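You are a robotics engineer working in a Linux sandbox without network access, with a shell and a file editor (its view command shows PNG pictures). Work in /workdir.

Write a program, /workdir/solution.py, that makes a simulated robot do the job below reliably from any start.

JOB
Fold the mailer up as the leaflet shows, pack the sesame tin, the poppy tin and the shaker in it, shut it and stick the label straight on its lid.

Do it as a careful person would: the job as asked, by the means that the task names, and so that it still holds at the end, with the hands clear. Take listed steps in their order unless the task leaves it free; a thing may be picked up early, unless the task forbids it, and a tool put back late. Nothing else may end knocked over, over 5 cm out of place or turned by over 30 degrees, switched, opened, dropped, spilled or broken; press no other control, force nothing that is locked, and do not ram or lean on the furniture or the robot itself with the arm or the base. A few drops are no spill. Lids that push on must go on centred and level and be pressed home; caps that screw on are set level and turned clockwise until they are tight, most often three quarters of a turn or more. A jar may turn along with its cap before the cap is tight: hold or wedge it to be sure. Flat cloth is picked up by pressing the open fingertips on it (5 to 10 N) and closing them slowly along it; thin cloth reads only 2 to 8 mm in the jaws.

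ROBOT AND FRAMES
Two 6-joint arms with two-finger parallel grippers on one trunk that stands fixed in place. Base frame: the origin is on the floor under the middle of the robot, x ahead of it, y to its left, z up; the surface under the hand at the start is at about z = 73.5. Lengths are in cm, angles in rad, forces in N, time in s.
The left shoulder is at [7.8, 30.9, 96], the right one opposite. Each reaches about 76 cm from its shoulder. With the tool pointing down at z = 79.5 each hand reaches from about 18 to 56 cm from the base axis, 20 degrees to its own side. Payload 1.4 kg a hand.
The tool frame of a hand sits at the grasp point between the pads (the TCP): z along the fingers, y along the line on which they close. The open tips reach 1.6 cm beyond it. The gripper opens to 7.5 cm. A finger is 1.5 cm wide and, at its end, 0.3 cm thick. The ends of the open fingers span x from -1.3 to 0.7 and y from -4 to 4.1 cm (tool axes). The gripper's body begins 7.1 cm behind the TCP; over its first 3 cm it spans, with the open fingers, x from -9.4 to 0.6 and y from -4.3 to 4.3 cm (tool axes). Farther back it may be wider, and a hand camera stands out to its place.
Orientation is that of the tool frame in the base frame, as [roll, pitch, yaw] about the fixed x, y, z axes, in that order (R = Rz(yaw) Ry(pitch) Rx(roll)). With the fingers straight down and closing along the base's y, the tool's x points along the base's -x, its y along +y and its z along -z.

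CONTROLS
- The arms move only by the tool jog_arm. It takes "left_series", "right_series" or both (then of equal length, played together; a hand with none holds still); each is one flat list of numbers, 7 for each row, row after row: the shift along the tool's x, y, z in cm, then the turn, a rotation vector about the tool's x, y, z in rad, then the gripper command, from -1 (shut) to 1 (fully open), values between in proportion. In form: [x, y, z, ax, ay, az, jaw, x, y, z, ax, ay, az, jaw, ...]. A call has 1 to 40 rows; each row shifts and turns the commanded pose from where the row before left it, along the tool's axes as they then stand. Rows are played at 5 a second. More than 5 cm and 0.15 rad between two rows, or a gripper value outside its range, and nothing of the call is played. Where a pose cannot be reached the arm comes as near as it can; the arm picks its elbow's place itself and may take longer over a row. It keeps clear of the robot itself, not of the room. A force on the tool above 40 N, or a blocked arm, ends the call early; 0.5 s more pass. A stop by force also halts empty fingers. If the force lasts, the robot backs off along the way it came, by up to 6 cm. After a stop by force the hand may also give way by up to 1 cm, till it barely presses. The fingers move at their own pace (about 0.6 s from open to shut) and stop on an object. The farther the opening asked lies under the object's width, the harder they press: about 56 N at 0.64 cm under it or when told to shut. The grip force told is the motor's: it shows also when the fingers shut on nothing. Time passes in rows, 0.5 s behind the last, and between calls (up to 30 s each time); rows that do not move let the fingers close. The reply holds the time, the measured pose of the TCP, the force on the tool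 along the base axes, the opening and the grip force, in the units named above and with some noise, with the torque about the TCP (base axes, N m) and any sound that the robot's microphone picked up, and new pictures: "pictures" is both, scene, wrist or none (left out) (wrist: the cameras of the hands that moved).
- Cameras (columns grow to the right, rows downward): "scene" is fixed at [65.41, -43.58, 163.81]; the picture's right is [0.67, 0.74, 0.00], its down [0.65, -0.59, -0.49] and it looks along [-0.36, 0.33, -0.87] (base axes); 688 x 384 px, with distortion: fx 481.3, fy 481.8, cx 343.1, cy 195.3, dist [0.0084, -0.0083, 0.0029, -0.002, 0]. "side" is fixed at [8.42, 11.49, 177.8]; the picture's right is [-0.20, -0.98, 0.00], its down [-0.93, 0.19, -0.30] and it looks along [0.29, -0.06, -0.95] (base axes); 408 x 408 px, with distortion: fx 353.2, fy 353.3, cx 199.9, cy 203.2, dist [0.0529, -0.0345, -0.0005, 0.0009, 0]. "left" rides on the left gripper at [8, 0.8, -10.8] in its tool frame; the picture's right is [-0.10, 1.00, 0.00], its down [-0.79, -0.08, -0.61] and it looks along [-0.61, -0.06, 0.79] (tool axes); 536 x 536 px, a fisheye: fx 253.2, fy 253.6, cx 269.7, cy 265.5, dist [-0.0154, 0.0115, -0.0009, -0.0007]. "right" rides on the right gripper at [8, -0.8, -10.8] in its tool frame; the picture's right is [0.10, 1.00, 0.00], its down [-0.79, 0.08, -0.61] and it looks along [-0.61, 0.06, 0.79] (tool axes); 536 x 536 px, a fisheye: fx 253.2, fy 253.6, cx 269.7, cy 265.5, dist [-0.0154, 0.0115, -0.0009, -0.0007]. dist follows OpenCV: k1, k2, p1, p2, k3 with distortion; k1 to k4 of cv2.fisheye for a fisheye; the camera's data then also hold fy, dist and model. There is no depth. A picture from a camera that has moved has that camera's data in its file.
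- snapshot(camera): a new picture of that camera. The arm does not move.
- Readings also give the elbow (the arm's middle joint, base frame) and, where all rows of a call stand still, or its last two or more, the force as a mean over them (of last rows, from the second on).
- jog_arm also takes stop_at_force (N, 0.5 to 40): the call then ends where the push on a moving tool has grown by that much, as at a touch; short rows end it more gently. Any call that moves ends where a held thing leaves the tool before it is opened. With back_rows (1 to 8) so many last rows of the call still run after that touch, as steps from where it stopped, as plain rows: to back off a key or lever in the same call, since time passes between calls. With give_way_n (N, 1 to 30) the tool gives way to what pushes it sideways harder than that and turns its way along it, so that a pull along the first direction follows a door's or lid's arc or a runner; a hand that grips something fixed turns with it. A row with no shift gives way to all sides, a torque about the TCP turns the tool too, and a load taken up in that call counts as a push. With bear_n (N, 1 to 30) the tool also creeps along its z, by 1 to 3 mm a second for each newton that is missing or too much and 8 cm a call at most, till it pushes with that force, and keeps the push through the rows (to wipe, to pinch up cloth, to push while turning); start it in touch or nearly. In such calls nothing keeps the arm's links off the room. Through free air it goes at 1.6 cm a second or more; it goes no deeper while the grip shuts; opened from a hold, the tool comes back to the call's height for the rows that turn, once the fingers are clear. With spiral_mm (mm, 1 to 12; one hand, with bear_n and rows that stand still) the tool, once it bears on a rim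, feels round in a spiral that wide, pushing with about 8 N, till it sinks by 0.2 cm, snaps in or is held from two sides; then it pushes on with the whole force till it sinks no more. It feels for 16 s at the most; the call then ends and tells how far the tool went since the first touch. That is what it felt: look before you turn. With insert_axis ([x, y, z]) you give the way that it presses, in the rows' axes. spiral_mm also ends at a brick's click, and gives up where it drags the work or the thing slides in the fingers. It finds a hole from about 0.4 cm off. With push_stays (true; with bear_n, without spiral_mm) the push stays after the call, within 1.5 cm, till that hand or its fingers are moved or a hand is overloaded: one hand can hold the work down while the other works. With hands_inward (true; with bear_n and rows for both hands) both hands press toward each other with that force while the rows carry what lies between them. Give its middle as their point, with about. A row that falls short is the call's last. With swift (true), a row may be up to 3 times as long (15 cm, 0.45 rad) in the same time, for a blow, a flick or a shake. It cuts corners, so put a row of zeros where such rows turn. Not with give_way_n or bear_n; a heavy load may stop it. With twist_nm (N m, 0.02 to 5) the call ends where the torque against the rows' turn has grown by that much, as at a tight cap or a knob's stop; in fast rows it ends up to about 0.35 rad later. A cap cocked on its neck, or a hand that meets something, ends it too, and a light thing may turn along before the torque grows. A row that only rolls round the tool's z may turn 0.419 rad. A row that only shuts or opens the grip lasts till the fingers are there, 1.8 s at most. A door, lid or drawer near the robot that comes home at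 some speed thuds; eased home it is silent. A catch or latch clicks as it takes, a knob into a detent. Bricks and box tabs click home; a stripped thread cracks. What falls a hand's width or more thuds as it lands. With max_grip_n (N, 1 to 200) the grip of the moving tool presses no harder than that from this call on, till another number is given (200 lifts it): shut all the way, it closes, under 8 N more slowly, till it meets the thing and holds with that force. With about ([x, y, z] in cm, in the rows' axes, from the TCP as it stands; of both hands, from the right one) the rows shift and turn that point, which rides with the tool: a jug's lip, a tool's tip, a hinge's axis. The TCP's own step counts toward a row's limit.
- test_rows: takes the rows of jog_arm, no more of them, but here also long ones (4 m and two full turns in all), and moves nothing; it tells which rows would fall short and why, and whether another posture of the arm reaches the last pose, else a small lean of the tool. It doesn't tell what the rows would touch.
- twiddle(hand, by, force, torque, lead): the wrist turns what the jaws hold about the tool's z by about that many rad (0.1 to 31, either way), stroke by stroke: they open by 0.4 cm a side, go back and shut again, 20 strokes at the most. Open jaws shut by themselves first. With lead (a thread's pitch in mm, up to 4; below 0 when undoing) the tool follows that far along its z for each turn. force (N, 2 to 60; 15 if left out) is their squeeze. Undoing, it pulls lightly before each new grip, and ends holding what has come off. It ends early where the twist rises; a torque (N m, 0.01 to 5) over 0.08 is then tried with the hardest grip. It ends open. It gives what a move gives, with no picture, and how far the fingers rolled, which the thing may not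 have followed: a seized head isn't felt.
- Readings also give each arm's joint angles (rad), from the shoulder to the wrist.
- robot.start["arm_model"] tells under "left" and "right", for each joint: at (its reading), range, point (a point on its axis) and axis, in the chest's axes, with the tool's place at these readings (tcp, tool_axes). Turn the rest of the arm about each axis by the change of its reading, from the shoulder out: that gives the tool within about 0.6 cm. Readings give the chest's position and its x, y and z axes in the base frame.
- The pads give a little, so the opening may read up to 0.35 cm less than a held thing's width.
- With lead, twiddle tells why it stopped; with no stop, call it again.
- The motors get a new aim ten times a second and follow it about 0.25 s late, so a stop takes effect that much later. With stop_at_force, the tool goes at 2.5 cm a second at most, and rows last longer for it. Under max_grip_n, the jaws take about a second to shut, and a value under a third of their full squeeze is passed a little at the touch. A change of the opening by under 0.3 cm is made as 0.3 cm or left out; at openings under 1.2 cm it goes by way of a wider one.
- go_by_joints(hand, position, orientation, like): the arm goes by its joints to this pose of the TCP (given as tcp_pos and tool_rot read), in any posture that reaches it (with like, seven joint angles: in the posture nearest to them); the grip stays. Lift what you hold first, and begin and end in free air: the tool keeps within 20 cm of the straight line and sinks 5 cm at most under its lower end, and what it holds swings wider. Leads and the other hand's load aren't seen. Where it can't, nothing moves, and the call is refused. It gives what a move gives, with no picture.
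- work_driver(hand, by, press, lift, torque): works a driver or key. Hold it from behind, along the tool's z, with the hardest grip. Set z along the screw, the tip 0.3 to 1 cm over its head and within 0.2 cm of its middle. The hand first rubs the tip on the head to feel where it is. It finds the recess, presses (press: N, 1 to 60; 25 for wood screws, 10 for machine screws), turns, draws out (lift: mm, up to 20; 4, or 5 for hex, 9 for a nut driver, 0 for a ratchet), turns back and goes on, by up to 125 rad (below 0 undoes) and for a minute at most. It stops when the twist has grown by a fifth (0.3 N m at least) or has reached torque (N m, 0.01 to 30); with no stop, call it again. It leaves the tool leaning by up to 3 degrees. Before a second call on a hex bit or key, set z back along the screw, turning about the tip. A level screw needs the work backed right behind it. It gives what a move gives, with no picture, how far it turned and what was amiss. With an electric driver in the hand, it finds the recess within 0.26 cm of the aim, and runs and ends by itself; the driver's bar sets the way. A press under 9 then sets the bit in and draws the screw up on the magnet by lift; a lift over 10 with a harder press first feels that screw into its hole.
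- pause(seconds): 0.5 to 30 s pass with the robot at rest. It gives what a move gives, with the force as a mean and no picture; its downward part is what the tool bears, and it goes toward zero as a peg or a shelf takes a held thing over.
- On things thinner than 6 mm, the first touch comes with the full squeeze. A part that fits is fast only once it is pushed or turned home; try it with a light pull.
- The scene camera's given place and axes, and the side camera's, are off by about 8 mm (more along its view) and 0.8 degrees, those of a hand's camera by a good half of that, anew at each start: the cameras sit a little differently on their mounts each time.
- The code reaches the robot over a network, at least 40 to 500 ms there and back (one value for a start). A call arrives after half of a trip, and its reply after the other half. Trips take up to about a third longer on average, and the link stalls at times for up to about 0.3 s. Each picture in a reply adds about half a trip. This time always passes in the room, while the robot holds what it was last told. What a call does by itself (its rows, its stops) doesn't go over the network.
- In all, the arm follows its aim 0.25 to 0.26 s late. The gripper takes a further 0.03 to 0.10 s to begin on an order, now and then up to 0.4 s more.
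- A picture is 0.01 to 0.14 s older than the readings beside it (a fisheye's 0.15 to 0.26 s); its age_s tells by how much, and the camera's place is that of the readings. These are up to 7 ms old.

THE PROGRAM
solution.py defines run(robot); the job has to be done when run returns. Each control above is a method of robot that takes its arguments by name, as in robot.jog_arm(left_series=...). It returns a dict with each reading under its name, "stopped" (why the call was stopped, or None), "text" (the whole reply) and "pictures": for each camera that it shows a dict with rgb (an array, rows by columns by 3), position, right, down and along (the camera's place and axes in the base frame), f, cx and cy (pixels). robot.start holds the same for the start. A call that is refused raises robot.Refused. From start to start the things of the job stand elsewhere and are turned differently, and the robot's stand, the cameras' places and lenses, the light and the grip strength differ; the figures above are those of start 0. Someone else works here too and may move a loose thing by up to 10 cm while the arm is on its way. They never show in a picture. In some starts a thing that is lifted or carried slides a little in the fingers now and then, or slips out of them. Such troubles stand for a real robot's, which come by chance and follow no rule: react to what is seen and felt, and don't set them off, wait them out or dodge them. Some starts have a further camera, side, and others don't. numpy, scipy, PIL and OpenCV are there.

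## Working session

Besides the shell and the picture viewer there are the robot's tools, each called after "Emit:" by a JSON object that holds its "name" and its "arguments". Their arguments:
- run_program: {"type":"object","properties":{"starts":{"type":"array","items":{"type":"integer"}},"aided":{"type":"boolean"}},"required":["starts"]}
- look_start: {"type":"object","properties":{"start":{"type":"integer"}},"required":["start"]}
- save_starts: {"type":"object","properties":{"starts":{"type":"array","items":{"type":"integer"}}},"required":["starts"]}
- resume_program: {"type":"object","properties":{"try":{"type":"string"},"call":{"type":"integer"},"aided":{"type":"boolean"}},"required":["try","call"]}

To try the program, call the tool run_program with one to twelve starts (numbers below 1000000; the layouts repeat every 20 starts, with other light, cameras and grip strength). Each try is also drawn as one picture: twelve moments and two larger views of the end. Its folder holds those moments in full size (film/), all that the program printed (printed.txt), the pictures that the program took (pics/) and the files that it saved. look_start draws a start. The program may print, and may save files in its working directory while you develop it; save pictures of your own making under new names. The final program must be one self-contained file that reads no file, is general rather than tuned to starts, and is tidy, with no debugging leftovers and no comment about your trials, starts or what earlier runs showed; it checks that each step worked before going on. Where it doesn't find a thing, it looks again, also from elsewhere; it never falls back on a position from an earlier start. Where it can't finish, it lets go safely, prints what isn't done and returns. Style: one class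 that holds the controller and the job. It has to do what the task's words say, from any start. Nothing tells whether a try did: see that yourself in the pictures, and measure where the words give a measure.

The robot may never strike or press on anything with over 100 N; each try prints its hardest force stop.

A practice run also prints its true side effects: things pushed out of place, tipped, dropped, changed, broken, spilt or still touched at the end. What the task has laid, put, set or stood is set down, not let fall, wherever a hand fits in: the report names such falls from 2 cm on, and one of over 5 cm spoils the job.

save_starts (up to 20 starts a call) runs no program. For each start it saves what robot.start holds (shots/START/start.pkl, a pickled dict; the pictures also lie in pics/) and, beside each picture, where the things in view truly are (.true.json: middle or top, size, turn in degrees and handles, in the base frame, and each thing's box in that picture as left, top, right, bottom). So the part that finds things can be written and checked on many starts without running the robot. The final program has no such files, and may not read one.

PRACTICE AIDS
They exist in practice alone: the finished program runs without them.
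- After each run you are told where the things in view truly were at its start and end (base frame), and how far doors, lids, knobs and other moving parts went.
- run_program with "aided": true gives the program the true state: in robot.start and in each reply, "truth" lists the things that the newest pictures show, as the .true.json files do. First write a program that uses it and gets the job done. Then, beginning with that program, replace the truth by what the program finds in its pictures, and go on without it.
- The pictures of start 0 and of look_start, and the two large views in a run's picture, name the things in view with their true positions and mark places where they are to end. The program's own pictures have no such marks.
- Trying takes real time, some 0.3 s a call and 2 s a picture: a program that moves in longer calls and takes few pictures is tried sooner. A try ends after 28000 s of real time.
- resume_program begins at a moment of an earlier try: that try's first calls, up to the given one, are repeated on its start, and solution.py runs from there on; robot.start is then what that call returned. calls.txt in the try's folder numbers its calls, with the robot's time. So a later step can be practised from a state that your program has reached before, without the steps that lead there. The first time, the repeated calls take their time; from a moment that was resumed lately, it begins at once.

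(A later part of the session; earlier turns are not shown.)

```bash
cd /workdir/dev; cat src/d_control.py
```

```text
def finger(width, side=1):
    """The tip of one finger in the tool's frame, with the jaws open by `width`."""
    return np.array([0, side * width / 2, TIP[2]])


def hinge(point, rotation):
    """The motion that turns about a point."""
    return pose(point - rotation @ point, rotation)


class MailerJob:
    """Controller and job. Steps are written for the left side; `self.side` mirrors them."""

    def __init__(self, robot):
        self.robot = robot
        self.reply = robot.start
        self.errors = dict.fromkeys(HANDS, ERROR_MEAN)
        self.command = {hand: self.reading(hand) for hand in HANDS}
        self.lag, self.trims = dict.fromkeys(HANDS, np.zeros(6)), 0
        self.goal, self.moves = {}, []
        self.rest_goals()
        self.side, self.frame = 1, on_table(0, 0)
        self.rehearsal = None
        self.attempt = 0
        self.shape, self.loose, self.felt = dict(FLAT), {}, set()
        self.clicks = 0
        self.scene_pose = None
        self.views = {}
        self.goods, self.packed, self.carried = {}, {}, None
        self.label, self.leaflet, self.table = None, None, None

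    # ------------------------------------------------------------ readings

    def reading(self, hand):
        rotation = Rotation.from_euler("xyz", self.reply[NAME[hand] + "_tool_rot"])
        return pose(self.reply[NAME[hand] + "_tcp_pos"], rotation.as_matrix())

    def true_pose(self, hand):
        """Where a tool truly is: its reading, with the arm's errors and its give under load."""
        joints = solve_arm(hand, self.reading(hand))[0]
        strain = solve_arm(hand, self.command[hand])[0] - joints
        give = FLEX * (strain - np.clip(strain, -STICTION, STICTION))
        return true_tool(hand, joints - give, self.errors[hand])

    def opening(self, hand):
        return self.reply[NAME[hand * self.side] + "_width"]

    def miss(self, hand):
        """How far a hand's contact point has stayed from its goal, along u, v and z."""
        goal = self.goal[hand * self.side]
        offset = apply(self.true_pose(hand * self.side), goal.contact) - apply(goal.tool, goal.contact)
        return offset @ self.frame[:3, :3] * [1, self.side, 1]

    def angle(self, panel):
        return self.shape[panel, self.side]

    def holds(self, condition):
        """In a rehearsal, all goes as hoped."""
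        return condition or self.rehearsal is not None

    def require(self, condition, trouble):
        if not self.holds(condition):
            raise RuntimeError(trouble)

    def feel(self, crease, condition, trouble):
        """Note that a crease was felt to fold; if it wasn't, the action has failed."""
        self.require(condition, trouble)
        if self.rehearsal is None:
            self.felt.add(crease)

    # ------------------------------------------------------------ moving

    def rest_goals(self):
        """Drop all queued moves and take the hands' present poses as their goals."""
        for hand in HANDS:
            width = self.reply[NAME[hand] + "_width"]
            if self.reply[NAME[hand] + "_grasp_force"] > 3:
                width = max(0, width - 1.5)
            self.goal[hand] = SimpleNamespace(tool=self.true_pose(hand), width=width,
                                              force=np.zeros(3), contact=TIP, speed=3)
        self.reached, self.moves = dict(self.goal), []

    def to(self, hand, point=None, rotation=None, width=None, force=(0, 0, 0), contact=None,
           speed=3, together=False):
        """Queue a move that brings the tool's `contact` point to `point`, pushing with `force`.

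        What is left out stays as it was, but for the force. The speed is in cm per row.
        """
        hand *= self.side
        last, mirror = self.goal[hand], np.diag([1., self.side, 1])
        axes = self.frame[:3, :3] @ mirror
        contact = last.contact if contact is None else mirror @ contact
        rotation = last.tool[:3, :3] if rotation is None else axes @ rotation @ mirror
        point = apply(last.tool, contact) if point is None else axes @ point + self.frame[:3, 3]
        self.goal[hand] = SimpleNamespace(
            tool=pose(point - rotation @ contact, rotation), force=axes @ force, contact=contact,
            width=last.width if width is None else width, speed=speed)
        if not together:
            self.moves.append({})
        self.moves[-1][hand] = self.goal[hand]

    def both(self, *arguments, **options):
        """Queue a move of the left hand and its mirror image for the right one."""
        for together in (False, True):
            self.to(LEFT, *arguments, together=together, **options)
            self.side = -self.side

    def wait(self, rows):
        self.moves += [{} for _ in range(rows)]

    def jaws(self, hand, width):
        self.wait(1)
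        self.to(hand, width=width)
        self.wait(3)

    def take_rows(self, stride=1):
        """Cut the queued moves into rows, each with a goal for every hand that takes part."""
        hands = {hand for move in self.moves for hand in move} or HANDS
        now, rows = {hand: self.reached[hand] for hand in hands}, []
        for move in self.moves:
            count = 1
            for hand, end in move.items():
                start = now[hand]
                path = apply(end.tool, end.contact) - apply(start.tool, end.contact)
                turn = rotvec(start.tool[:3, :3].T @ end.tool[:3, :3])
                count = max(count, np.linalg.norm(path) / end.speed, np.linalg.norm(turn) / .12,
                            np.linalg.norm(end.force - start.force) / min(7, 8 * end.speed),
                            abs(end.width - start.width) / 2.5)
            for share in np.linspace(0, 1, int(np.ceil(count / stride - 1e-6)) + 1)[1:]:
                rows.append({**now, **{hand: SimpleNamespace(
                    tool=blend(now[hand].tool, end.tool, share, end.contact), contact=end.contact,
                    width=now[hand].width * (1 - share) + end.width * share,
                    force=now[hand].force * (1 - share) + end.force * share)
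                    for hand, end in move.items()}})
            now.update(move)
        self.moves = []
        return rows

    def joint_commands(self, hand, goals, shift=np.eye(4)):
        """True joint angles for goals, and what the soft, offset joints must be told for them."""
        tools = pose(-arm_shift(hand, self.errors[hand])) @ shift @ np.array([goal.tool for goal in goals])
        joints, room = solve_arm(hand, tools)
        points = apply(tools, [goal.contact for goal in goals])
        load = torques(hand, *links(hand, joints)[:2], points,
                       np.array([goal.force for goal in goals]) @ shift[:3, :3].T)
        offset = load / STIFFNESS * (1 + FLEX) - joint_error(hand, joints, self.errors[hand])
        return joints, joints + offset, room

    def encode(self, hand, goals):
        """The rows of jog_arm for a hand's goals."""
        joints, commands, _ = self.joint_commands(hand, [self.reached[hand]] + goals)
        series = []
        for goal, step, command in zip(goals, np.diff(joints, axis=0), commands[1:]):
            self.lag[hand] = np.clip(self.lag[hand] + 1.5 * step, -STICTION, STICTION)
            command = np.clip(command + .7 * self.lag[hand], JOINT_RANGE[0] + .02, JOINT_RANGE[1] - .02)
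            target = forward(hand, command)
            change = np.linalg.solve(self.command[hand], target)
            series.append([*change[:3, 3], *rotvec(change[:3, :3]), min(1, goal.width / 3.75 - 1)])
            self.command[hand], self.reached[hand] = target, goal
        return np.round(series, 5)

    def send(self, series, **options):
        swift = any(np.linalg.norm(rows[:, :3], axis=1).max() > 4.99
                    or np.linalg.norm(rows[:, 3:6], axis=1).max() > .149 for rows in series.values())
        self.reply = self.robot.jog_arm(
            **{NAME[hand] + "_series": rows.ravel().tolist() for hand, rows in series.items()},
            **options, **({"swift": True} if swift else {}))
        self.clicks += self.reply["text"].count("click")

    def play(self, pictures="none", **options):
        """Carry out the queued moves."""
        if self.rehearsal is not None:
            self.rehearsal.rows += self.take_rows(stride=4)
            self.note_card()
            self.reached = dict(self.goal)
            return
        rows = self.take_rows()
        while rows:
            batch, before = rows[:40], dict(self.command)
            try:
                self.send({hand: self.encode(hand, [row[hand] for row in batch]) for hand in batch[0]},
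                          pictures=pictures if len(rows) <= 40 else "none", **options)
            except self.robot.Refused as refusal:
                self.command = before
                self.rest_goals()
                raise RuntimeError(f"a move was refused: {refusal}") from None
            text, done = self.reply["text"], len(batch)
            if "left the tool" in text:
                # Card that yields in the jaws is reported like this; the move goes on.
                done = max(1, min(len(rows), int(re.search(r"in row (\d+)", text)[1])) - 1)
                self.command = {hand: self.reading(hand) for hand in HANDS}
                rows = [{**self.goal, **row} for row in rows]
            elif self.reply["stopped"] or "out of reach" in text:
                trouble = self.reply["stopped"] or "a pose was out of reach"
                self.regain_command()
                raise RuntimeError(trouble)
            rows = rows[done:]

    def regain_command(self):
        """Learn the commanded poses anew: a stop sets them to the measured ones."""
        for hand in HANDS * 3:
            if not self.reply["stopped"]:
                jaw = min(1, self.reached[hand].width / 3.75 - 1)
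                rows = np.array([[0, 0, step, 0, 0, 0, jaw] for step in (-.5, -.5, -.5, .5, .5, .5)])
                self.send({hand: rows}, stop_at_force=.5)
        self.command, self.trims = {hand: self.reading(hand) for hand in HANDS}, 1
        self.rest_goals()

    def trim_command(self):
        """With both hands in free air, refine the commanded poses, which the robot doesn't tell."""
        self.trims += 1
        if self.trims <= 12:
            for hand in HANDS:
                settled = forward(hand, solve_arm(hand, self.reading(hand))[0] + .7 * self.lag[hand])
                self.command[hand] = blend(self.command[hand], settled, 1 / (self.trims + 1))

    def let_go(self):
        """Set down what is carried, open the jaws, and draw the hands back and to the sides."""
        self.rest_goals()
        side, frame, self.side = self.side, self.frame, 1
        if self.carried:
            with suppress(RuntimeError):
                self.frame = np.eye(4)
                self.to(LEFT, [*self.goal[LEFT].tool[:2, 3], TABLE + CARRY_HEIGHT], contact=np.zeros(3))
                self.set_down(*self.carried, CARRY_HEIGHT)
        self.frame, self.carried = np.eye(4), None
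        for hand in HANDS:
            self.to(hand, width=min(7.5, self.opening(hand) + 2), contact=TIP, together=hand == RIGHT)
        self.wait(3)
        for hand in HANDS:
            tool = self.goal[hand].tool
            x, y, z = apply(tool, -np.clip(TABLE + 19 - tool[2, 3], 2, 7) * Z)
            self.to(hand, [max(x, 27), y, z])
            self.to(hand, [max(x, 27), y + hand * np.clip(18 - hand * (y - self.shape["y"]), 0, 14), z])
        self.side, self.frame = side, frame
        with suppress(RuntimeError):
            self.play(max_grip_n=200)

    # ------------------------------------------------------------ looking

    def photograph(self):
        """Finish the queued moves and take pictures with both hands and the scene camera."""
        self.moves.append(dict(self.goal))
        self.wait(2)
        self.play(pictures="both")
        if self.rehearsal is not None:
            return
        self.views = {}
        for name, picture in self.reply["pictures"].items():
            if name in NAME.values():
                hand = LEFT if name == "left" else RIGHT
                view = self.views[hand] = make_view(picture)
                view.mount = np.linalg.solve(self.reading(hand), view.pose)
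                view.pose = self.true_pose(hand) @ camera_mount(view.mount, self.errors[hand])
            elif name == "scene":
                view = self.views[name] = make_view(picture)
                view.pose = view.pose if self.scene_pose is None else self.scene_pose

    def place(self):
        return np.array([self.shape[key] for key in PLACE])

    def set_place(self, place):
        self.shape = {**self.shape, **dict(zip(PLACE, place))}
        self.frame = on_table(*place)

    def stand_back(self, height=14):
        """Queue the move to where both hands see the whole mailer."""
        x, y, _ = self.place()
        self.frame = on_table(np.clip(x - 3, 33, 42), np.clip(y, -6, 16))
        self.both([0, 20, height], aim(0, np.interp(x, [30, 42], [-3, 20])), 7, contact=TIP)
        self.set_place(self.place())

    def keep_away(self, hand, v=24, **options):
        """Queue the move that takes an idle hand out of the mailer's way."""
        self.to(hand, [-2, v * hand, 15], aim(-self.shape["yaw"] * self.side, 5), 7, contact=TIP, **options)

    def search_blank(self, views):
        """The flat blank's shape, with no idea of its place beforehand."""
        spread = dict(x=4, y=4, yaw=12)
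        fits = []
        for y in (-12, 0, 12):
            for yaw in (-35, 0, 35):
                guess = search_shape(views, {**FLAT, "x": 32, "y": y, "yaw": yaw}, spread)
                fits.append((coverage(views, guess), guess))
        return max(fits, key=lambda fit: fit[0])[1]

    def fit_loosely(self, view, shape):
        """Fit the flat blank in all six degrees of freedom, for a camera that isn't calibrated."""
        guess = search_shape([view], shape, dict(x=1.5, y=1.5, yaw=5))
        fit = refine_shape([view], guess, dict(x=3, y=3, yaw=8, z=1, roll=2, tilt=2), shape)
        return fit.shape if fit.points > 60 and fit.share > .75 else None

    def survey(self):
        """Look at the table from many poses; calibrate the arms on the blank; find all things."""
        self.set_place((32, 0, 0))
        self.stand_back(17)
        self.photograph()
        shape = self.search_blank([self.views[hand] for hand in HANDS])
        self.frame = on_table(np.clip(shape["x"], 32, 34.5), np.clip(shape["y"], -3, 3))
        shots, views = [], []
        for point, heading, pitch, lean in (
                ((0, 13, 12), 0, -22, 0), ((3, 13, 13), 0, 5, -35), ((9, 15, 14), 0, 32, 0),
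                ((9, 14, 13), 80, -30, 0), ((14, 25, 14), 0, 12, 0), ((3, 24, 15), -20, 0, 15),
                ((6, 13, 13), -90, 0, 0), ((3, 13, 12), -90, 32, 0), ((1, 20, 15), 0, 0, 0)):
            self.both(point, aim(heading, pitch, lean), 7)
            self.photograph()
            self.trim_command()
            for hand in HANDS:
                view = self.views[hand]
                views.append(view)
                seen = self.fit_loosely(view, shape)
                joints = solve_arm(hand, self.reading(hand))[0]
                view.hand, view.joints = hand, joints
                if seen:
                    index = match_outline(view, seen, 3)[0]
                    index = index[np.linspace(0, len(index) - 1, 16).astype(int)]
                    shots.append(SimpleNamespace(
                        hand=hand, joints=joints, mount=view.mount,
                        view=view, points=RIM[index] + CARD * Z,
                        pixels=project(view, rim_points(seen, view.pose[:3, 3])[index])))
        self.require(all(sum(shot.hand == hand for shot in shots) >= 5 for hand in HANDS),
                     "the blank wasn't seen well enough")
        errors, place, misfit = calibrate(shots, shape)
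        self.require(np.percentile(misfit, 80) < 2.5, "the pictures of the blank disagree")
        self.errors = errors
        self.set_place(place)
        self.rest_goals()
        for view in views:
            error = errors[view.hand]
            view.pose = true_tool(view.hand, view.joints, error) @ camera_mount(view.mount, error)
        scene = self.views["scene"]
        seen = self.fit_loosely(scene, self.shape)
        if seen:
            self.scene_pose = panel_frames(self.shape)[0] @ np.linalg.solve(panel_frames(seen)[0], scene.pose)
        self.table = map_table(views)
        self.leaflet = find_leaflet(self.table)
        self.find_goods([view for view in views if view.hand == LEFT], GOODS)
        self.find_feeder([view for view in views if view.hand == RIGHT])
        self.require(len(self.goods) == len(GOODS) and self.label is not None, "not all things were found")

    def find_goods(self, views, names):
        """Update the places of containers on the table; give the names of those that were seen."""
        seen = []
        for name in names:
            score, x, y = max(find_container(view, name, (16, 82, -30, 64)) for view in views)
            if score > .62:
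                self.goods[name] = np.array([x, y])
                seen.append(name)
        return seen

    def find_feeder(self, views):
        """Update the place of the label on its feeder; tell whether it was seen."""
        found = [find_label(view, (16, 76, -58, 10), FEEDER[1, 2]) for view in views]
        found = [label for label in found if label]
        if found:
            self.label = np.array(min(found)[1:])
        return bool(found)

    def measure(self, spread, guesses=({},)):
        """Fit the mailer's place and the creases named in `spread` to the newest pictures."""
        views = [view for name, view in self.views.items() if name in HANDS or self.scene_pose is not None]
        spread = {"x": 2.5, "y": 2.5, "yaw": 8, **spread}
        fits = []
        for guess in guesses:
            expected = {**self.shape, **guess}
            for start in (expected, search_shape(views, expected, spread)):
                fit = refine_shape(views, start, spread, expected)
                fits.append((coverage(views, fit.shape) - 30 * len(fits), fit))
        return max(fits, key=lambda fit: fit[0])[1]

    def confirm(self, follow=False):
        """Check that the mailer lies where it was; with `follow`, take up its small shifts."""
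        self.photograph()
        if self.rehearsal is None:
            fit = self.measure({})
            place = np.array([fit.shape[key] for key in PLACE])
            moved = np.linalg.norm((place - self.place()) * [1, 1, .15])
            if fit.points > 60 and fit.share > .6:
                if follow or moved > 1.5:
                    self.set_place(place)
                self.require(moved < (3 if follow else 1.5), "the mailer has moved")

    def look(self, changed=None, likely=True):
        """Stand back and measure the mailer. `changed` holds crease angles that are hoped for."""
        changed = changed or {}
        spread = {**self.loose, **dict.fromkeys(changed, 15)}
        self.loose = dict.fromkeys(spread, 4)
        halfway = {key: (self.shape[key] + angle) / 2 for key, angle in changed.items()}
        guesses = [changed, halfway, {}][::1 if likely else -1] if changed else [{}]
        for height in (14, 18, 16):
            self.stand_back(height)
            if not self.guarded("stand back", self.photograph):
                continue
            self.trim_command()
            fit = self.measure(spread, guesses)
            if fit.points > 80 and fit.share > .7:
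                self.shape = fit.shape
                self.set_place(self.place())
                self.find_goods([self.views[LEFT]], list(self.goods))
                return
            x, y, yaw = self.place()
            guesses = [{**guess, "x": x + dx, "y": y + dy, "yaw": yaw + turn} for guess in guesses[:3]
                       for dx, dy, turn in ((0, 0, 0), (0, 0, 30), (0, 0, -30), (7, 0, 0), (-7, 0, 0))]
        raise RuntimeError("the mailer wasn't recognised")

    # ------------------------------------------------------------ planning

    def rehearse(self, action, *arguments):
        """Go through an action in thought; give the hands' goals and the card's outlines."""
        saved = dict(self.goal), dict(self.reached), self.moves, dict(self.shape), self.frame, self.side
        script = self.rehearsal = SimpleNamespace(rows=[], card=[], frame=self.frame)
        self.moves = []
        self.stand_back()
        self.reached, self.moves, self.frame = dict(self.goal), [], script.frame
        action(*arguments)
        self.play()
        self.goal, self.reached, self.moves, self.shape, self.frame, self.side = saved
        self.rehearsal = None
        return script

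    def note_card(self, motion=np.eye(4)):
        """In a rehearsal, record where the card is by now."""
        if self.rehearsal is not None:
            self.rehearsal.card.append(apply(motion, rim_points(self.shape)[::3]))

    def margins(self, script, shift=np.eye(4)):
        """What a rehearsed action, shifted, has to spare (cm) toward each limit; and its sweep."""
        balls = [(apply(shift, np.concatenate(script.card)), 0.)]
        spare = []
        for hand in HANDS:
            goals = [row[hand] for row in script.rows if hand in row]
            if goals:
                joints, commands, room = self.joint_commands(hand, goals, shift)
                widths = np.array([goal.width for goal in goals])
                centres, radii = arm_balls(hand, joints, widths)
                balls.append((centres + arm_shift(hand, self.errors[hand]), radii))
                centres, radii = arm_balls(hand, commands, widths)
                room = np.minimum(room, solve_arm(hand, forward(hand, commands))[1])
                spare += [15 * room.min(), min((box_distance(centres, box) - radii).min() for box in TRUNK)]
        to_feeder = np.linalg.inv(on_table(*self.label))
        to_board = np.linalg.inv(self.leaflet @ pose(rotation=ry(LEAFLET_LEAN)))
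        board = np.array([[0, -LEAFLET_HALF, -20], [30, LEAFLET_HALF, 30]])
        for centres, radii in balls:
            spare += [(box_distance(apply(to_feeder, centres), FEEDER) - radii).min() - .5,
                      (box_distance(apply(to_board, centres), board) - radii).min() + .5]
        return np.array(spare), balls

    def crowding(self, script, shift=np.eye(4)):
        """Zero if a rehearsed action has 2 cm to spare everywhere, else the more the tighter it is."""
        return np.sum(np.maximum(2 - self.margins(script, shift)[0], 0) ** 2)

    def best_place(self, script, usual):
        """The place near the usual one where the mailer leaves most room for an action."""
        def cost(place):
            shift = on_table(*place) @ np.linalg.inv(script.frame)
            edge = apply(on_table(*place), [[[-DEPTH - 1, v, 0] for v in (-WIDTH, WIDTH)]])
            return (self.crowding(script, shift) + .004 * np.sum(((place - usual) * [1, .7, .4]) ** 2)
                    + 2 * (1 - is_bare(self.table, edge).max()))

        best = np.array(usual, float)
        lowest = cost(best)
        steps = [sign * np.array(step) for sign in (1, -1)
                 for step in ((1, 0, 0), (0, 1, 0), (0, 0, 3), (0, 1, 3), (0, 1, -3), (1, 1, 0), (1, -1, 0))]
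        for stride in (4, 2, 1, .5):
            while True:
                value, index = min((cost(best + stride * step), index) for index, step in enumerate(steps))
                if value > lowest - .01:
                    break
                best, lowest = best + stride * steps[index], value
        return lowest, self.place() if cost(self.place()) < lowest + 1 else best
```

```bash
cd /workdir/dev; sed -n 1,430p src/e_job.py
```

```text
    def make_room(self, usual, action, *arguments):
        """Bring the mailer to where an action has room, and clear the containers out of its way."""
        side = self.side
        for _ in range(3):
            script = self.rehearse(action, *arguments)
            place = self.best_place(script, usual)[1]
            balls = self.margins(script, on_table(*place) @ np.linalg.inv(script.frame))[1]
            there, self.side = np.allclose(place, self.place()), 1
            if not there:
                path = self.best_path(place)
                balls += self.margins(self.rehearse(self.carry, path))[1]
            swept = cKDTree(np.concatenate([centres[centres[..., 2] - radii < TABLE + 4.5][:, :2]
                                            for centres, radii in balls]))
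            for name in sorted(self.goods, key=lambda name: -self.goods[name][1]):
                if swept.query(self.goods[name])[0] < 5:
                    self.set_aside(name, swept)
                    self.look()
            if not there:
                self.carry(path)
                self.look()
            self.side = side
            if there:
                return

    def fold(self, what, action, usual, hoped, side=1, needs=None):
        """Repeat an action till the creases in `hoped` {crease: (usual angle, least)} are folded.

        `needs` is another such fold that has to be there before each attempt.
        """
        for attempt in range(ATTEMPTS + 1):
            if all(crease in self.felt if least is FELT else self.shape[crease] >= least
                   for crease, (_, least) in hoped.items()):
                return
            self.require(attempt < ATTEMPTS, f"could not {what}")
            if needs:
                self.fold(*needs)
            self.side, self.attempt = side, attempt
            passed = self.guarded(what, self.make_room, usual, action) and self.guarded(what, action)
            self.side = 1
            self.shape.update({crease: hoped[crease][0] for crease in self.felt.intersection(hoped)})
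            self.look({crease: angle for crease, (angle, _) in hoped.items()}, passed)

    def repeat(self, what, action, *arguments, check=None):
        """Repeat an action till it goes through or, if there is a check, till that is met."""
        for self.attempt in range(ATTEMPTS):
            passed = self.guarded(what, action, *arguments)
            if self.table is not None:
                self.look()
            if check(*arguments) if check else passed:
                return
        raise RuntimeError(f"could not {what}")

    def guarded(self, what, action, *arguments):
        """Do an action and tell whether it went through; if not, let go."""
        try:
            action(*arguments)
            self.play()
        except RuntimeError as trouble:
            print(f"While trying to {what}: {trouble}")
            self.let_go()
            return False
        return True

    # ------------------------------------------------------------ moving the mailer

    def best_path(self, place):
        """Places along which the mailer gets to another one with most room."""
        start = self.place()
        shares = np.linspace(0, 1, int(np.linalg.norm((place - start) * [1, 1, .45]) / 2.5) + 2)[1:]
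        paths = [start + (place - start) * shares[:, None] ** np.array(delays)
                 for delays in ((1, 1, 1), (2, 1, 1), (1, 1, 2), (2, .7, 2), (1, .7, 3), (3, .7, 1))]
        return min(paths, key=lambda path: round(self.crowding(self.rehearse(self.carry, path)), 1))

    def carry(self, path):
        """Take the mailer along the table, in the way that its state allows."""
        if self.shape["lid"] > 70:
            self.turn_box(path)
        elif self.shape["front"] > 70:
            self.hold_front(-2.5, 0)
            for stop in path:
                self.set_place(stop)
                self.to(RIGHT, [-DEPTH, -2.5, 3.2], aim(90, 25), speed=1)
                self.keep_away(LEFT, together=True)
                self.note_card()
            self.release_front(-2.5)
        else:
            self.slide_blank(path)

    def slide_blank(self, path):
        """Two fingertips press on the blank and push it along the table."""
        x, _, yaw = self.place()
        farthest = 9 if max(self.shape["back ear", hand] for hand in HANDS) < 10 else 2
        spots = {hand: np.array([np.clip((30 - x + 12.5 * hand * sin(yaw)) / cos(yaw), -1, farthest),
                                 12.5 * hand, CARD]) for hand in HANDS}

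        def fingertips(offset, push=0, before=np.eye(4), speed=3):
            for hand, spot in spots.items():
                way = spot - apply(before, spot)
                self.to(hand, spot + offset, aim(-60 * hand - self.shape["yaw"], 12), 0, contact=TIP,
                        force=push * (.5 * way / max(np.linalg.norm(way), .5) - Z), speed=speed,
                        together=hand == RIGHT)

        fingertips(11 * Z)
        fingertips(2.5 * Z)
        self.confirm()
        fingertips(0, speed=.6)
        fingertips(0, 5)
        for stop in path:
            before = np.linalg.inv(on_table(*stop)) @ self.frame
            self.set_place(stop)
            fingertips(0, 5, before, .8)
            self.note_card()
        fingertips(0, 1)
        fingertips(11 * Z)

    def turn_box(self, path):
        grip, spot = ry(-12) @ aim(-90, 30), np.array([0, 11.4, 3])
        self.both([0, 14, 10], grip, 6, contact=TIP)
        self.both(spot + 2 * Y)
        self.both(spot, force=-4 * Y, speed=.7)
        for stop in path:
            self.set_place(stop)
            self.both(spot, grip, force=-4 * Y, speed=1)
            self.note_card()
        self.both(spot + 2 * Y)
        self.both([-3, 15, 10])

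    def hold_front(self, v, push, pitch=25, height=3):
        """The right hand pinches the standing front wall and presses the box on the table."""
        spot, grip = np.array([-DEPTH, v, height]), aim(90, pitch)
        self.to(RIGHT, [-7, -14, 11], grip, 4.5, contact=TIP)
        self.to(RIGHT, spot - 6 * grip[:, 2])
        self.confirm()
        self.to(RIGHT, spot, speed=2)
        self.jaws(RIGHT, 0)
        self.to(RIGHT, force=-push * Z)
        self.play()
        self.require(self.opening(RIGHT) > .1, "the front wall was missed")

    def release_front(self, v):
        self.to(RIGHT)
        self.jaws(RIGHT, 3)
        self.to(RIGHT, [-DEPTH, v - 2, 9.5])
        self.to(RIGHT, [-6, -17, 13], aim(50, 15))

    # ------------------------------------------------------------ folding the tray
    # Card springs back to about half the angle it was bent to, so creases are folded too far.

    def fold_back_ear(self):
        """One hand pins the blank; the other lifts the ear by its edge and lays it right over."""
        crease, reach, pin = np.array([8, EAR, 0]), 5.32, np.array([8, -5, CARD])
        edge = crease + reach * Y
        self.to(RIGHT, pin + 10 * Z, aim(0, 10, 15), 0, contact=TIP)
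        self.to(LEFT, edge + Y + 8 * Z, aim(0, 0, -8), 4, contact=finger(4), together=True)
        self.to(RIGHT, pin + 2 * Z)
        self.to(LEFT, edge + Y + 2 * Z, together=True)
        self.confirm()
        self.to(RIGHT, pin, speed=.6)
        self.to(RIGHT, force=-16 * Z)
        if self.angle("back ear") < 14:
            push = 8 + min(self.attempt, 3)
            self.to(LEFT, edge + .8 * Y, speed=.5)
            self.to(LEFT, force=-3 * Z)
            self.to(LEFT, edge, force=-3 * Z - 2 * Y, speed=.4)
            self.to(LEFT, force=-5 * Z - push * Y)
            self.to(RIGHT, force=-16 * Z + .3 * push * Y, together=True)
            self.play()
            self.to(LEFT, force=-2 * Z - push * Y)
            self.to(LEFT, force=-push * Y)
            for share in np.linspace(0, 1, 19)[1:]:
                turn = rx(46 * (.6 * share + .4 * share ** 2))
                self.to(LEFT, crease + reach * turn @ Y, force=turn @ [0, push * (.3 * share - 1), .7 + share])
            self.to(LEFT, crease + (reach + .7) * turn @ Y)
            self.to(RIGHT, force=-16 * Z, together=True)
            self.to(LEFT, edge + 1.5 * Y + 3 * Z)
            self.play()

        def under_ear(angle):
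            return crease + CARD * Z + rx(angle) @ [0, reach - 1.3, -.3]

        self.to(LEFT, edge + .8 * Y + .2 * Z, aim(0, 3, -28), 3, contact=finger(3))
        self.to(LEFT, edge - .6 * Y + .3 * Z, speed=1)
        for angle in range(20, 180, 20):
            self.to(LEFT, under_ear(angle), aim(0, 3, np.interp(angle, [20, 100], [-28, -12])),
                    force=2 * rx(angle) @ Z)
        self.to(LEFT, under_ear(180), force=-2 * Z)
        self.to(LEFT, force=-6 * Z)
        self.wait(5)
        for angle in (150, 120, 90, 70):
            self.to(LEFT, under_ear(angle) + .3 * Z)
        self.to(LEFT, crease + 3 * Y + 9 * Z)
        self.to(RIGHT)
        self.to(RIGHT, pin + 10 * Z)

    def raise_walls(self):
        """Twist the back wall up by its ear, tip the base up by it, and bend the front wall over."""
        home, back = self.place(), np.array([DEPTH, 0, CARD / 2])
        start, spot = self.shape["back"], np.array([8.45, EAR, 2.44])

        def twist(angle, up=0, **options):
            # The hand needs more room toward the trunk as it tilts, and the lid leaves it more.
            if angle > start:
                self.set_place(home + max(0, 34 - home[0]) * np.clip(angle / 35 - .4, 0, 1) * X)
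            else:
                self.set_place(home)
            self.to(LEFT, apply(hinge(back, ry(-angle)), spot) + up * Z, aim(0, angle + 2 * up - 21),
                    contact=TIP, **options)

        self.to(LEFT, apply(hinge(back, ry(-start)), spot) + [-1, 0, 9], aim(0, start - 5), 4, contact=TIP)
        self.keep_away(RIGHT, together=True)
        twist(start, 5)
        self.confirm()
        twist(start)
        self.jaws(LEFT, 0)
        self.play()
        self.require(self.opening(LEFT) > .1, "the back ear was missed")
        for angle in np.linspace(start, 80, 6)[1:]:
            twist(angle, force=-angle / 12 * Z)
        self.wait(25)
        for angle in (60, 45, 30, 15, 0):
            twist(angle)
        twist(0, force=-2 * Z)
        tilt = 39
        self.photograph()
        if self.rehearsal is None:
            self.shape = self.measure({"tilt": 10}, [{"tilt": tilt, "back": 0}]).shape
            self.set_place(self.place())
            tilt = self.shape["tilt"]
            self.require(25 < tilt < 60, "the base didn't tip up")

        def edge(tip):
            return apply(hinge(back, ry(tip)), [-11.4, 2.5, CARD / 2])

        def bend(tip, angle, **options):
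            crease = apply(hinge(back, ry(tip)), [-DEPTH, 2.5, CARD / 2])
            self.to(RIGHT, crease + 3.6 * ry(angle) @ -X, ry(angle - 90) @ aim(90, 35), contact=TIP, **options)

        self.to(RIGHT, [-4, -14, 18], aim(60, 25), 6, contact=finger(6))
        self.to(RIGHT, edge(tilt) + [-1.2, 0, 2.5], aim(90, 35))
        self.to(RIGHT, edge(tilt) + [-1.2, 0, -2.2], speed=2)
        for tip in np.linspace(tilt, 72, 4):
            self.to(RIGHT, edge(tip) - 2.2 * Z, speed=1.2)
        self.wait(2)
        self.to(RIGHT, edge(72) + [.3, 0, -2.3], width=0, contact=TIP)
        self.wait(3)
        self.play()
        self.require(self.opening(RIGHT) > .1, "the front wall was missed")
        self.jaws(LEFT, 3)
        self.to(LEFT, [10, 11, 9], aim(0, -8))
        self.to(LEFT, [9, 24, 14], aim(0, 10))
        bend(85, 95, force=[2, 0, -7])
        bend(97, 105, force=[4, 0, -10])
        self.wait(24)
        for tip, angle in ((70, 88), (45, 85), (22, 85)):
            bend(tip, angle)
        bend(0, 88, force=-3 * Z)
        bend(0, 110, force=-8 * Z)
        self.wait(5)
        bend(0, 80)
        self.jaws(RIGHT, 4.5)
        self.to(RIGHT, [-6.5, 0, 9.5])
        self.to(RIGHT, [-4, -15, 13], aim(50, 15))

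    def crease_front(self):
        """One hand rolls the front wall down onto the base and the other presses it nearly flat."""
        crease, grip = np.array([-DEPTH, 0, CARD / 2]), aim(90, 35)

        def bend(angle, radius=3.6, **options):
            self.to(RIGHT, crease + 2.5 * Y - radius * ry(angle) @ X, ry(angle - 90) @ grip,
                    contact=TIP, **options)

        def press(angle, push=0, slant=0, gap=0):
            self.to(LEFT, crease + ry(angle) @ [-4.3, 9, -.35 - gap], aim(-25, 14, -13), 0,
                    force=-push * ry(-slant) @ Z, contact=TIP, speed=2)

        over = crease + [-4.6 * cos(self.shape["front"]), 2.5, 9]
        self.to(RIGHT, over - 4 * Y, grip, 5, contact=TIP)
        self.confirm()
        self.to(RIGHT, over - 6.2 * Z, speed=2)
        self.wait(1)
        bend(85, width=0)
        self.wait(3)
        self.shape["front"] = 83
        self.confirm(follow=True)
        self.require(self.opening(RIGHT) > .1, "the front wall was missed")
        for angle in (90, 110, 125, 139):
            bend(angle, force=-angle / 14 * Z)
        press(135, gap=5)
        press(135, gap=1)
        press(135)
        press(137, 14, 18)
        bend(139, force=-2 * Z, together=True)
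        self.play()
        press(145, 18, 10)
        bend(139, width=2.5, together=True)
        self.wait(1)
        bend(132, 7.5)
        self.to(RIGHT, [-3, -8, 12], aim(90, 25))
        self.play()
        press(160, 22, 3)
        self.wait(15)
        self.play()
        ahead, _, above = self.miss(LEFT)
        press(135, 8, 10)
        press(115, 4, 20)
        press(95, gap=.5)
        press(85, gap=2)
        self.to(LEFT, [-8, 15, 10], aim(-45, 15))
        self.play()
        self.feel("front", abs(ahead) < 3 and -1.3 < above < .3, "the front wall wasn't pressed down")

    def sweep_front_ear(self):
        """The outer finger swings the ear in, and the jaws squeeze it against the front wall."""
        def go(point, width, **options):
            self.to(LEFT, point, aim(-90, 38), width, contact=finger(width), **options)

        def behind_ear(angle):
            return np.array([-DEPTH, EAR, 3]) + rz(-angle) @ [-.6, 3.6, 0]

        go(behind_ear(-35) + 7 * Z, 0)
        go(behind_ear(-35), 0)
        for angle in (0, 25, 50, 75, 100, 120):
            go(behind_ear(angle), max(0, behind_ear(angle)[0] + 6.6), force=rz(-angle) @ X, speed=1.2)
        go([-3.2, 7.4, 3], 2.8, speed=1)
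        go([-5.4, 7, 3], 0)
        self.wait(4)
        self.play()
        self.feel(("front ear", self.side), .38 < self.opening(LEFT) < 1, "a front ear didn't fold")

    def fold_front_ears(self):
        self.hold_front(-5, 3)
        self.confirm(follow=True)
        self.sweep_front_ear()
        self.to(LEFT, force=-3 * Z)
        self.jaws(RIGHT, 3)
        self.to(RIGHT, [-DEPTH, -8, 9])
        self.side = -self.side
        self.sweep_front_ear()
        self.wait(10)
        for self.side in HANDS:
            self.to(LEFT, [-3.3, 9, 3], width=5.5, contact=TIP)
            self.wait(2)
            self.to(LEFT, [-3.5, 12.5, 3.5])
            self.to(LEFT, [-4, 16, 11])

    def lift_side_flap(self):
        """Rock the box onto the flap, which then stays off the table enough for a fingertip."""
        crease, spot = np.array([0, WIDTH, 0]), np.array([-DEPTH, 5, 2.6])
        self.keep_away(RIGHT, 31)
        self.side = -self.side
        self.hold_front(-spot[1], 0, 5, spot[2])
        self.side = -self.side
        top = 47 + 3 * self.attempt
        for share in (1, 2, 3, 2, 1, 0):
            rock = hinge(crease, rx(-top * share / 3))
            self.to(LEFT, apply(rock, spot), rock[:3, :3] @ aim(-90, 5), force=-2 * Z)
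            self.wait(12 * (share == 3))
            self.note_card(self.frame @ rock @ np.linalg.inv(self.frame))
        self.jaws(LEFT, 3)
        self.to(LEFT, spot + 7 * Z)

    def roll_side_wall(self):
        """Raise the side flap, roll it over the ears and push its tabs into their slots."""
        if self.shape["top", -self.side] > 60:
            self.to(RIGHT, [-1, -10.5, 10], aim(0, 30), 4, contact=TIP)
            self.confirm()
            self.to(RIGHT, [0, -10.5, 3], speed=2)
            self.jaws(RIGHT, 0)
            self.to(RIGHT, force=-8 * Z)
        else:
            self.stand_back_wall_up()
        self.confirm(follow=True)
        self.require(self.opening(RIGHT) > .1, "the box wasn't held")

        def inner_finger(point, width, lean, pitch=30, **options):
            self.to(LEFT, point, aim(0, pitch, -lean), width, contact=finger(width, -1), **options)

        def outer_finger(v, height, width, lean, **options):
            self.to(LEFT, [0, v, height], aim(0, 30, -lean), width, contact=finger(width), **options)

        foot, top = np.array([0, WIDTH, CARD / 2]), np.array([0, WIDTH, 5.93])
        curl, clicks = min(90, self.angle("top") + self.angle("inner")), self.clicks
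        if curl < 25:
            inner_finger(foot + 19 * rx(42) @ Y, 0, 22, 10)
            inner_finger(foot + 13.3 * rx(7) @ Y, 0, 22, 10)
            inner_finger(foot + 11.2 * rx(8) @ Y, 0, 28, 10, speed=1)
            for angle in (20, 35, 50, 65, 80, 88):
                inner_finger(foot + np.interp(angle, [10, 65], [11, 9.2]) * rx(angle) @ Y,
                             np.interp(angle, [40, 80], [0, 6.5]), np.interp(angle, [10, 50], [28, 45]),
                             np.interp(angle, [10, 50], [10, 30]), force=-angle / 50 * Y, speed=1.2)
        else:
            inner_finger(foot + 17 * rx(45) @ Y, 7, 35, 20)
            for angle in np.linspace(max(35, self.angle("outer") - 20), 88, 4):
                if curl < 70:
                    inner_finger(foot + rx(angle) @ (WALL * Y + rx(curl) @ [0, 3.4, -.4]), 6.5, 45, speed=1.2)
                else:
                    outer_finger(*(foot + rx(angle) @ [0, 5, -.3])[1:], 7.2, 45, speed=1.2)
        self.wait(3)
        for angle in np.arange(90, curl, -15)[::-1]:
            turn = rx(86 + angle)
            inner_finger(top + 3.4 * turn @ Y, 6.5, 45, force=(1.5 + angle / 90) * turn @ Z, speed=.8)
        outer_finger(11.2, 3.3, 4.8, 40)
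        outer_finger(11.1, 3.1, 3.8, 28, force=-Z)
        outer_finger(11.1, 2.6, 3.4, 14, force=-Z)
        for trial in range(4):
            outer_finger(11.1, 1.8, 3.2, 0, force=-2.5 * Z)
            self.wait(3)
            outer_finger(11, 1.8, 1.6, 0)
            self.to(LEFT, [0, 10.5, 1.8], width=0, contact=TIP)
            self.wait(2)
            self.play(max_grip_n=200)
            self.require(self.opening(LEFT) > .45, "the side wall didn't roll over")
            if self.holds(self.opening(LEFT) < 1.2):
                # Lightly shut, the fingers slide down the wall and draw its inner half along.
                self.wait(2)
                self.to(LEFT, [0, 10.5, 1], force=-(18 + 3 * trial) * Z, speed=.2)
                self.wait(2)
                with suppress(RuntimeError):
                    self.play(max_grip_n=6 + 2 * trial)
                if self.holds(self.clicks > clicks):
                    break
        self.feel(("inner", self.side), self.clicks > clicks, "the tabs didn't click")
        self.to(LEFT)
        self.jaws(LEFT, 3)
        self.to(LEFT, [-1, 10.5, 10])
        self.play(max_grip_n=200)
        self.to(RIGHT)
        self.jaws(RIGHT, 3)
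        self.to(RIGHT, [-1, -10.5, 10], aim(0, 35))
```

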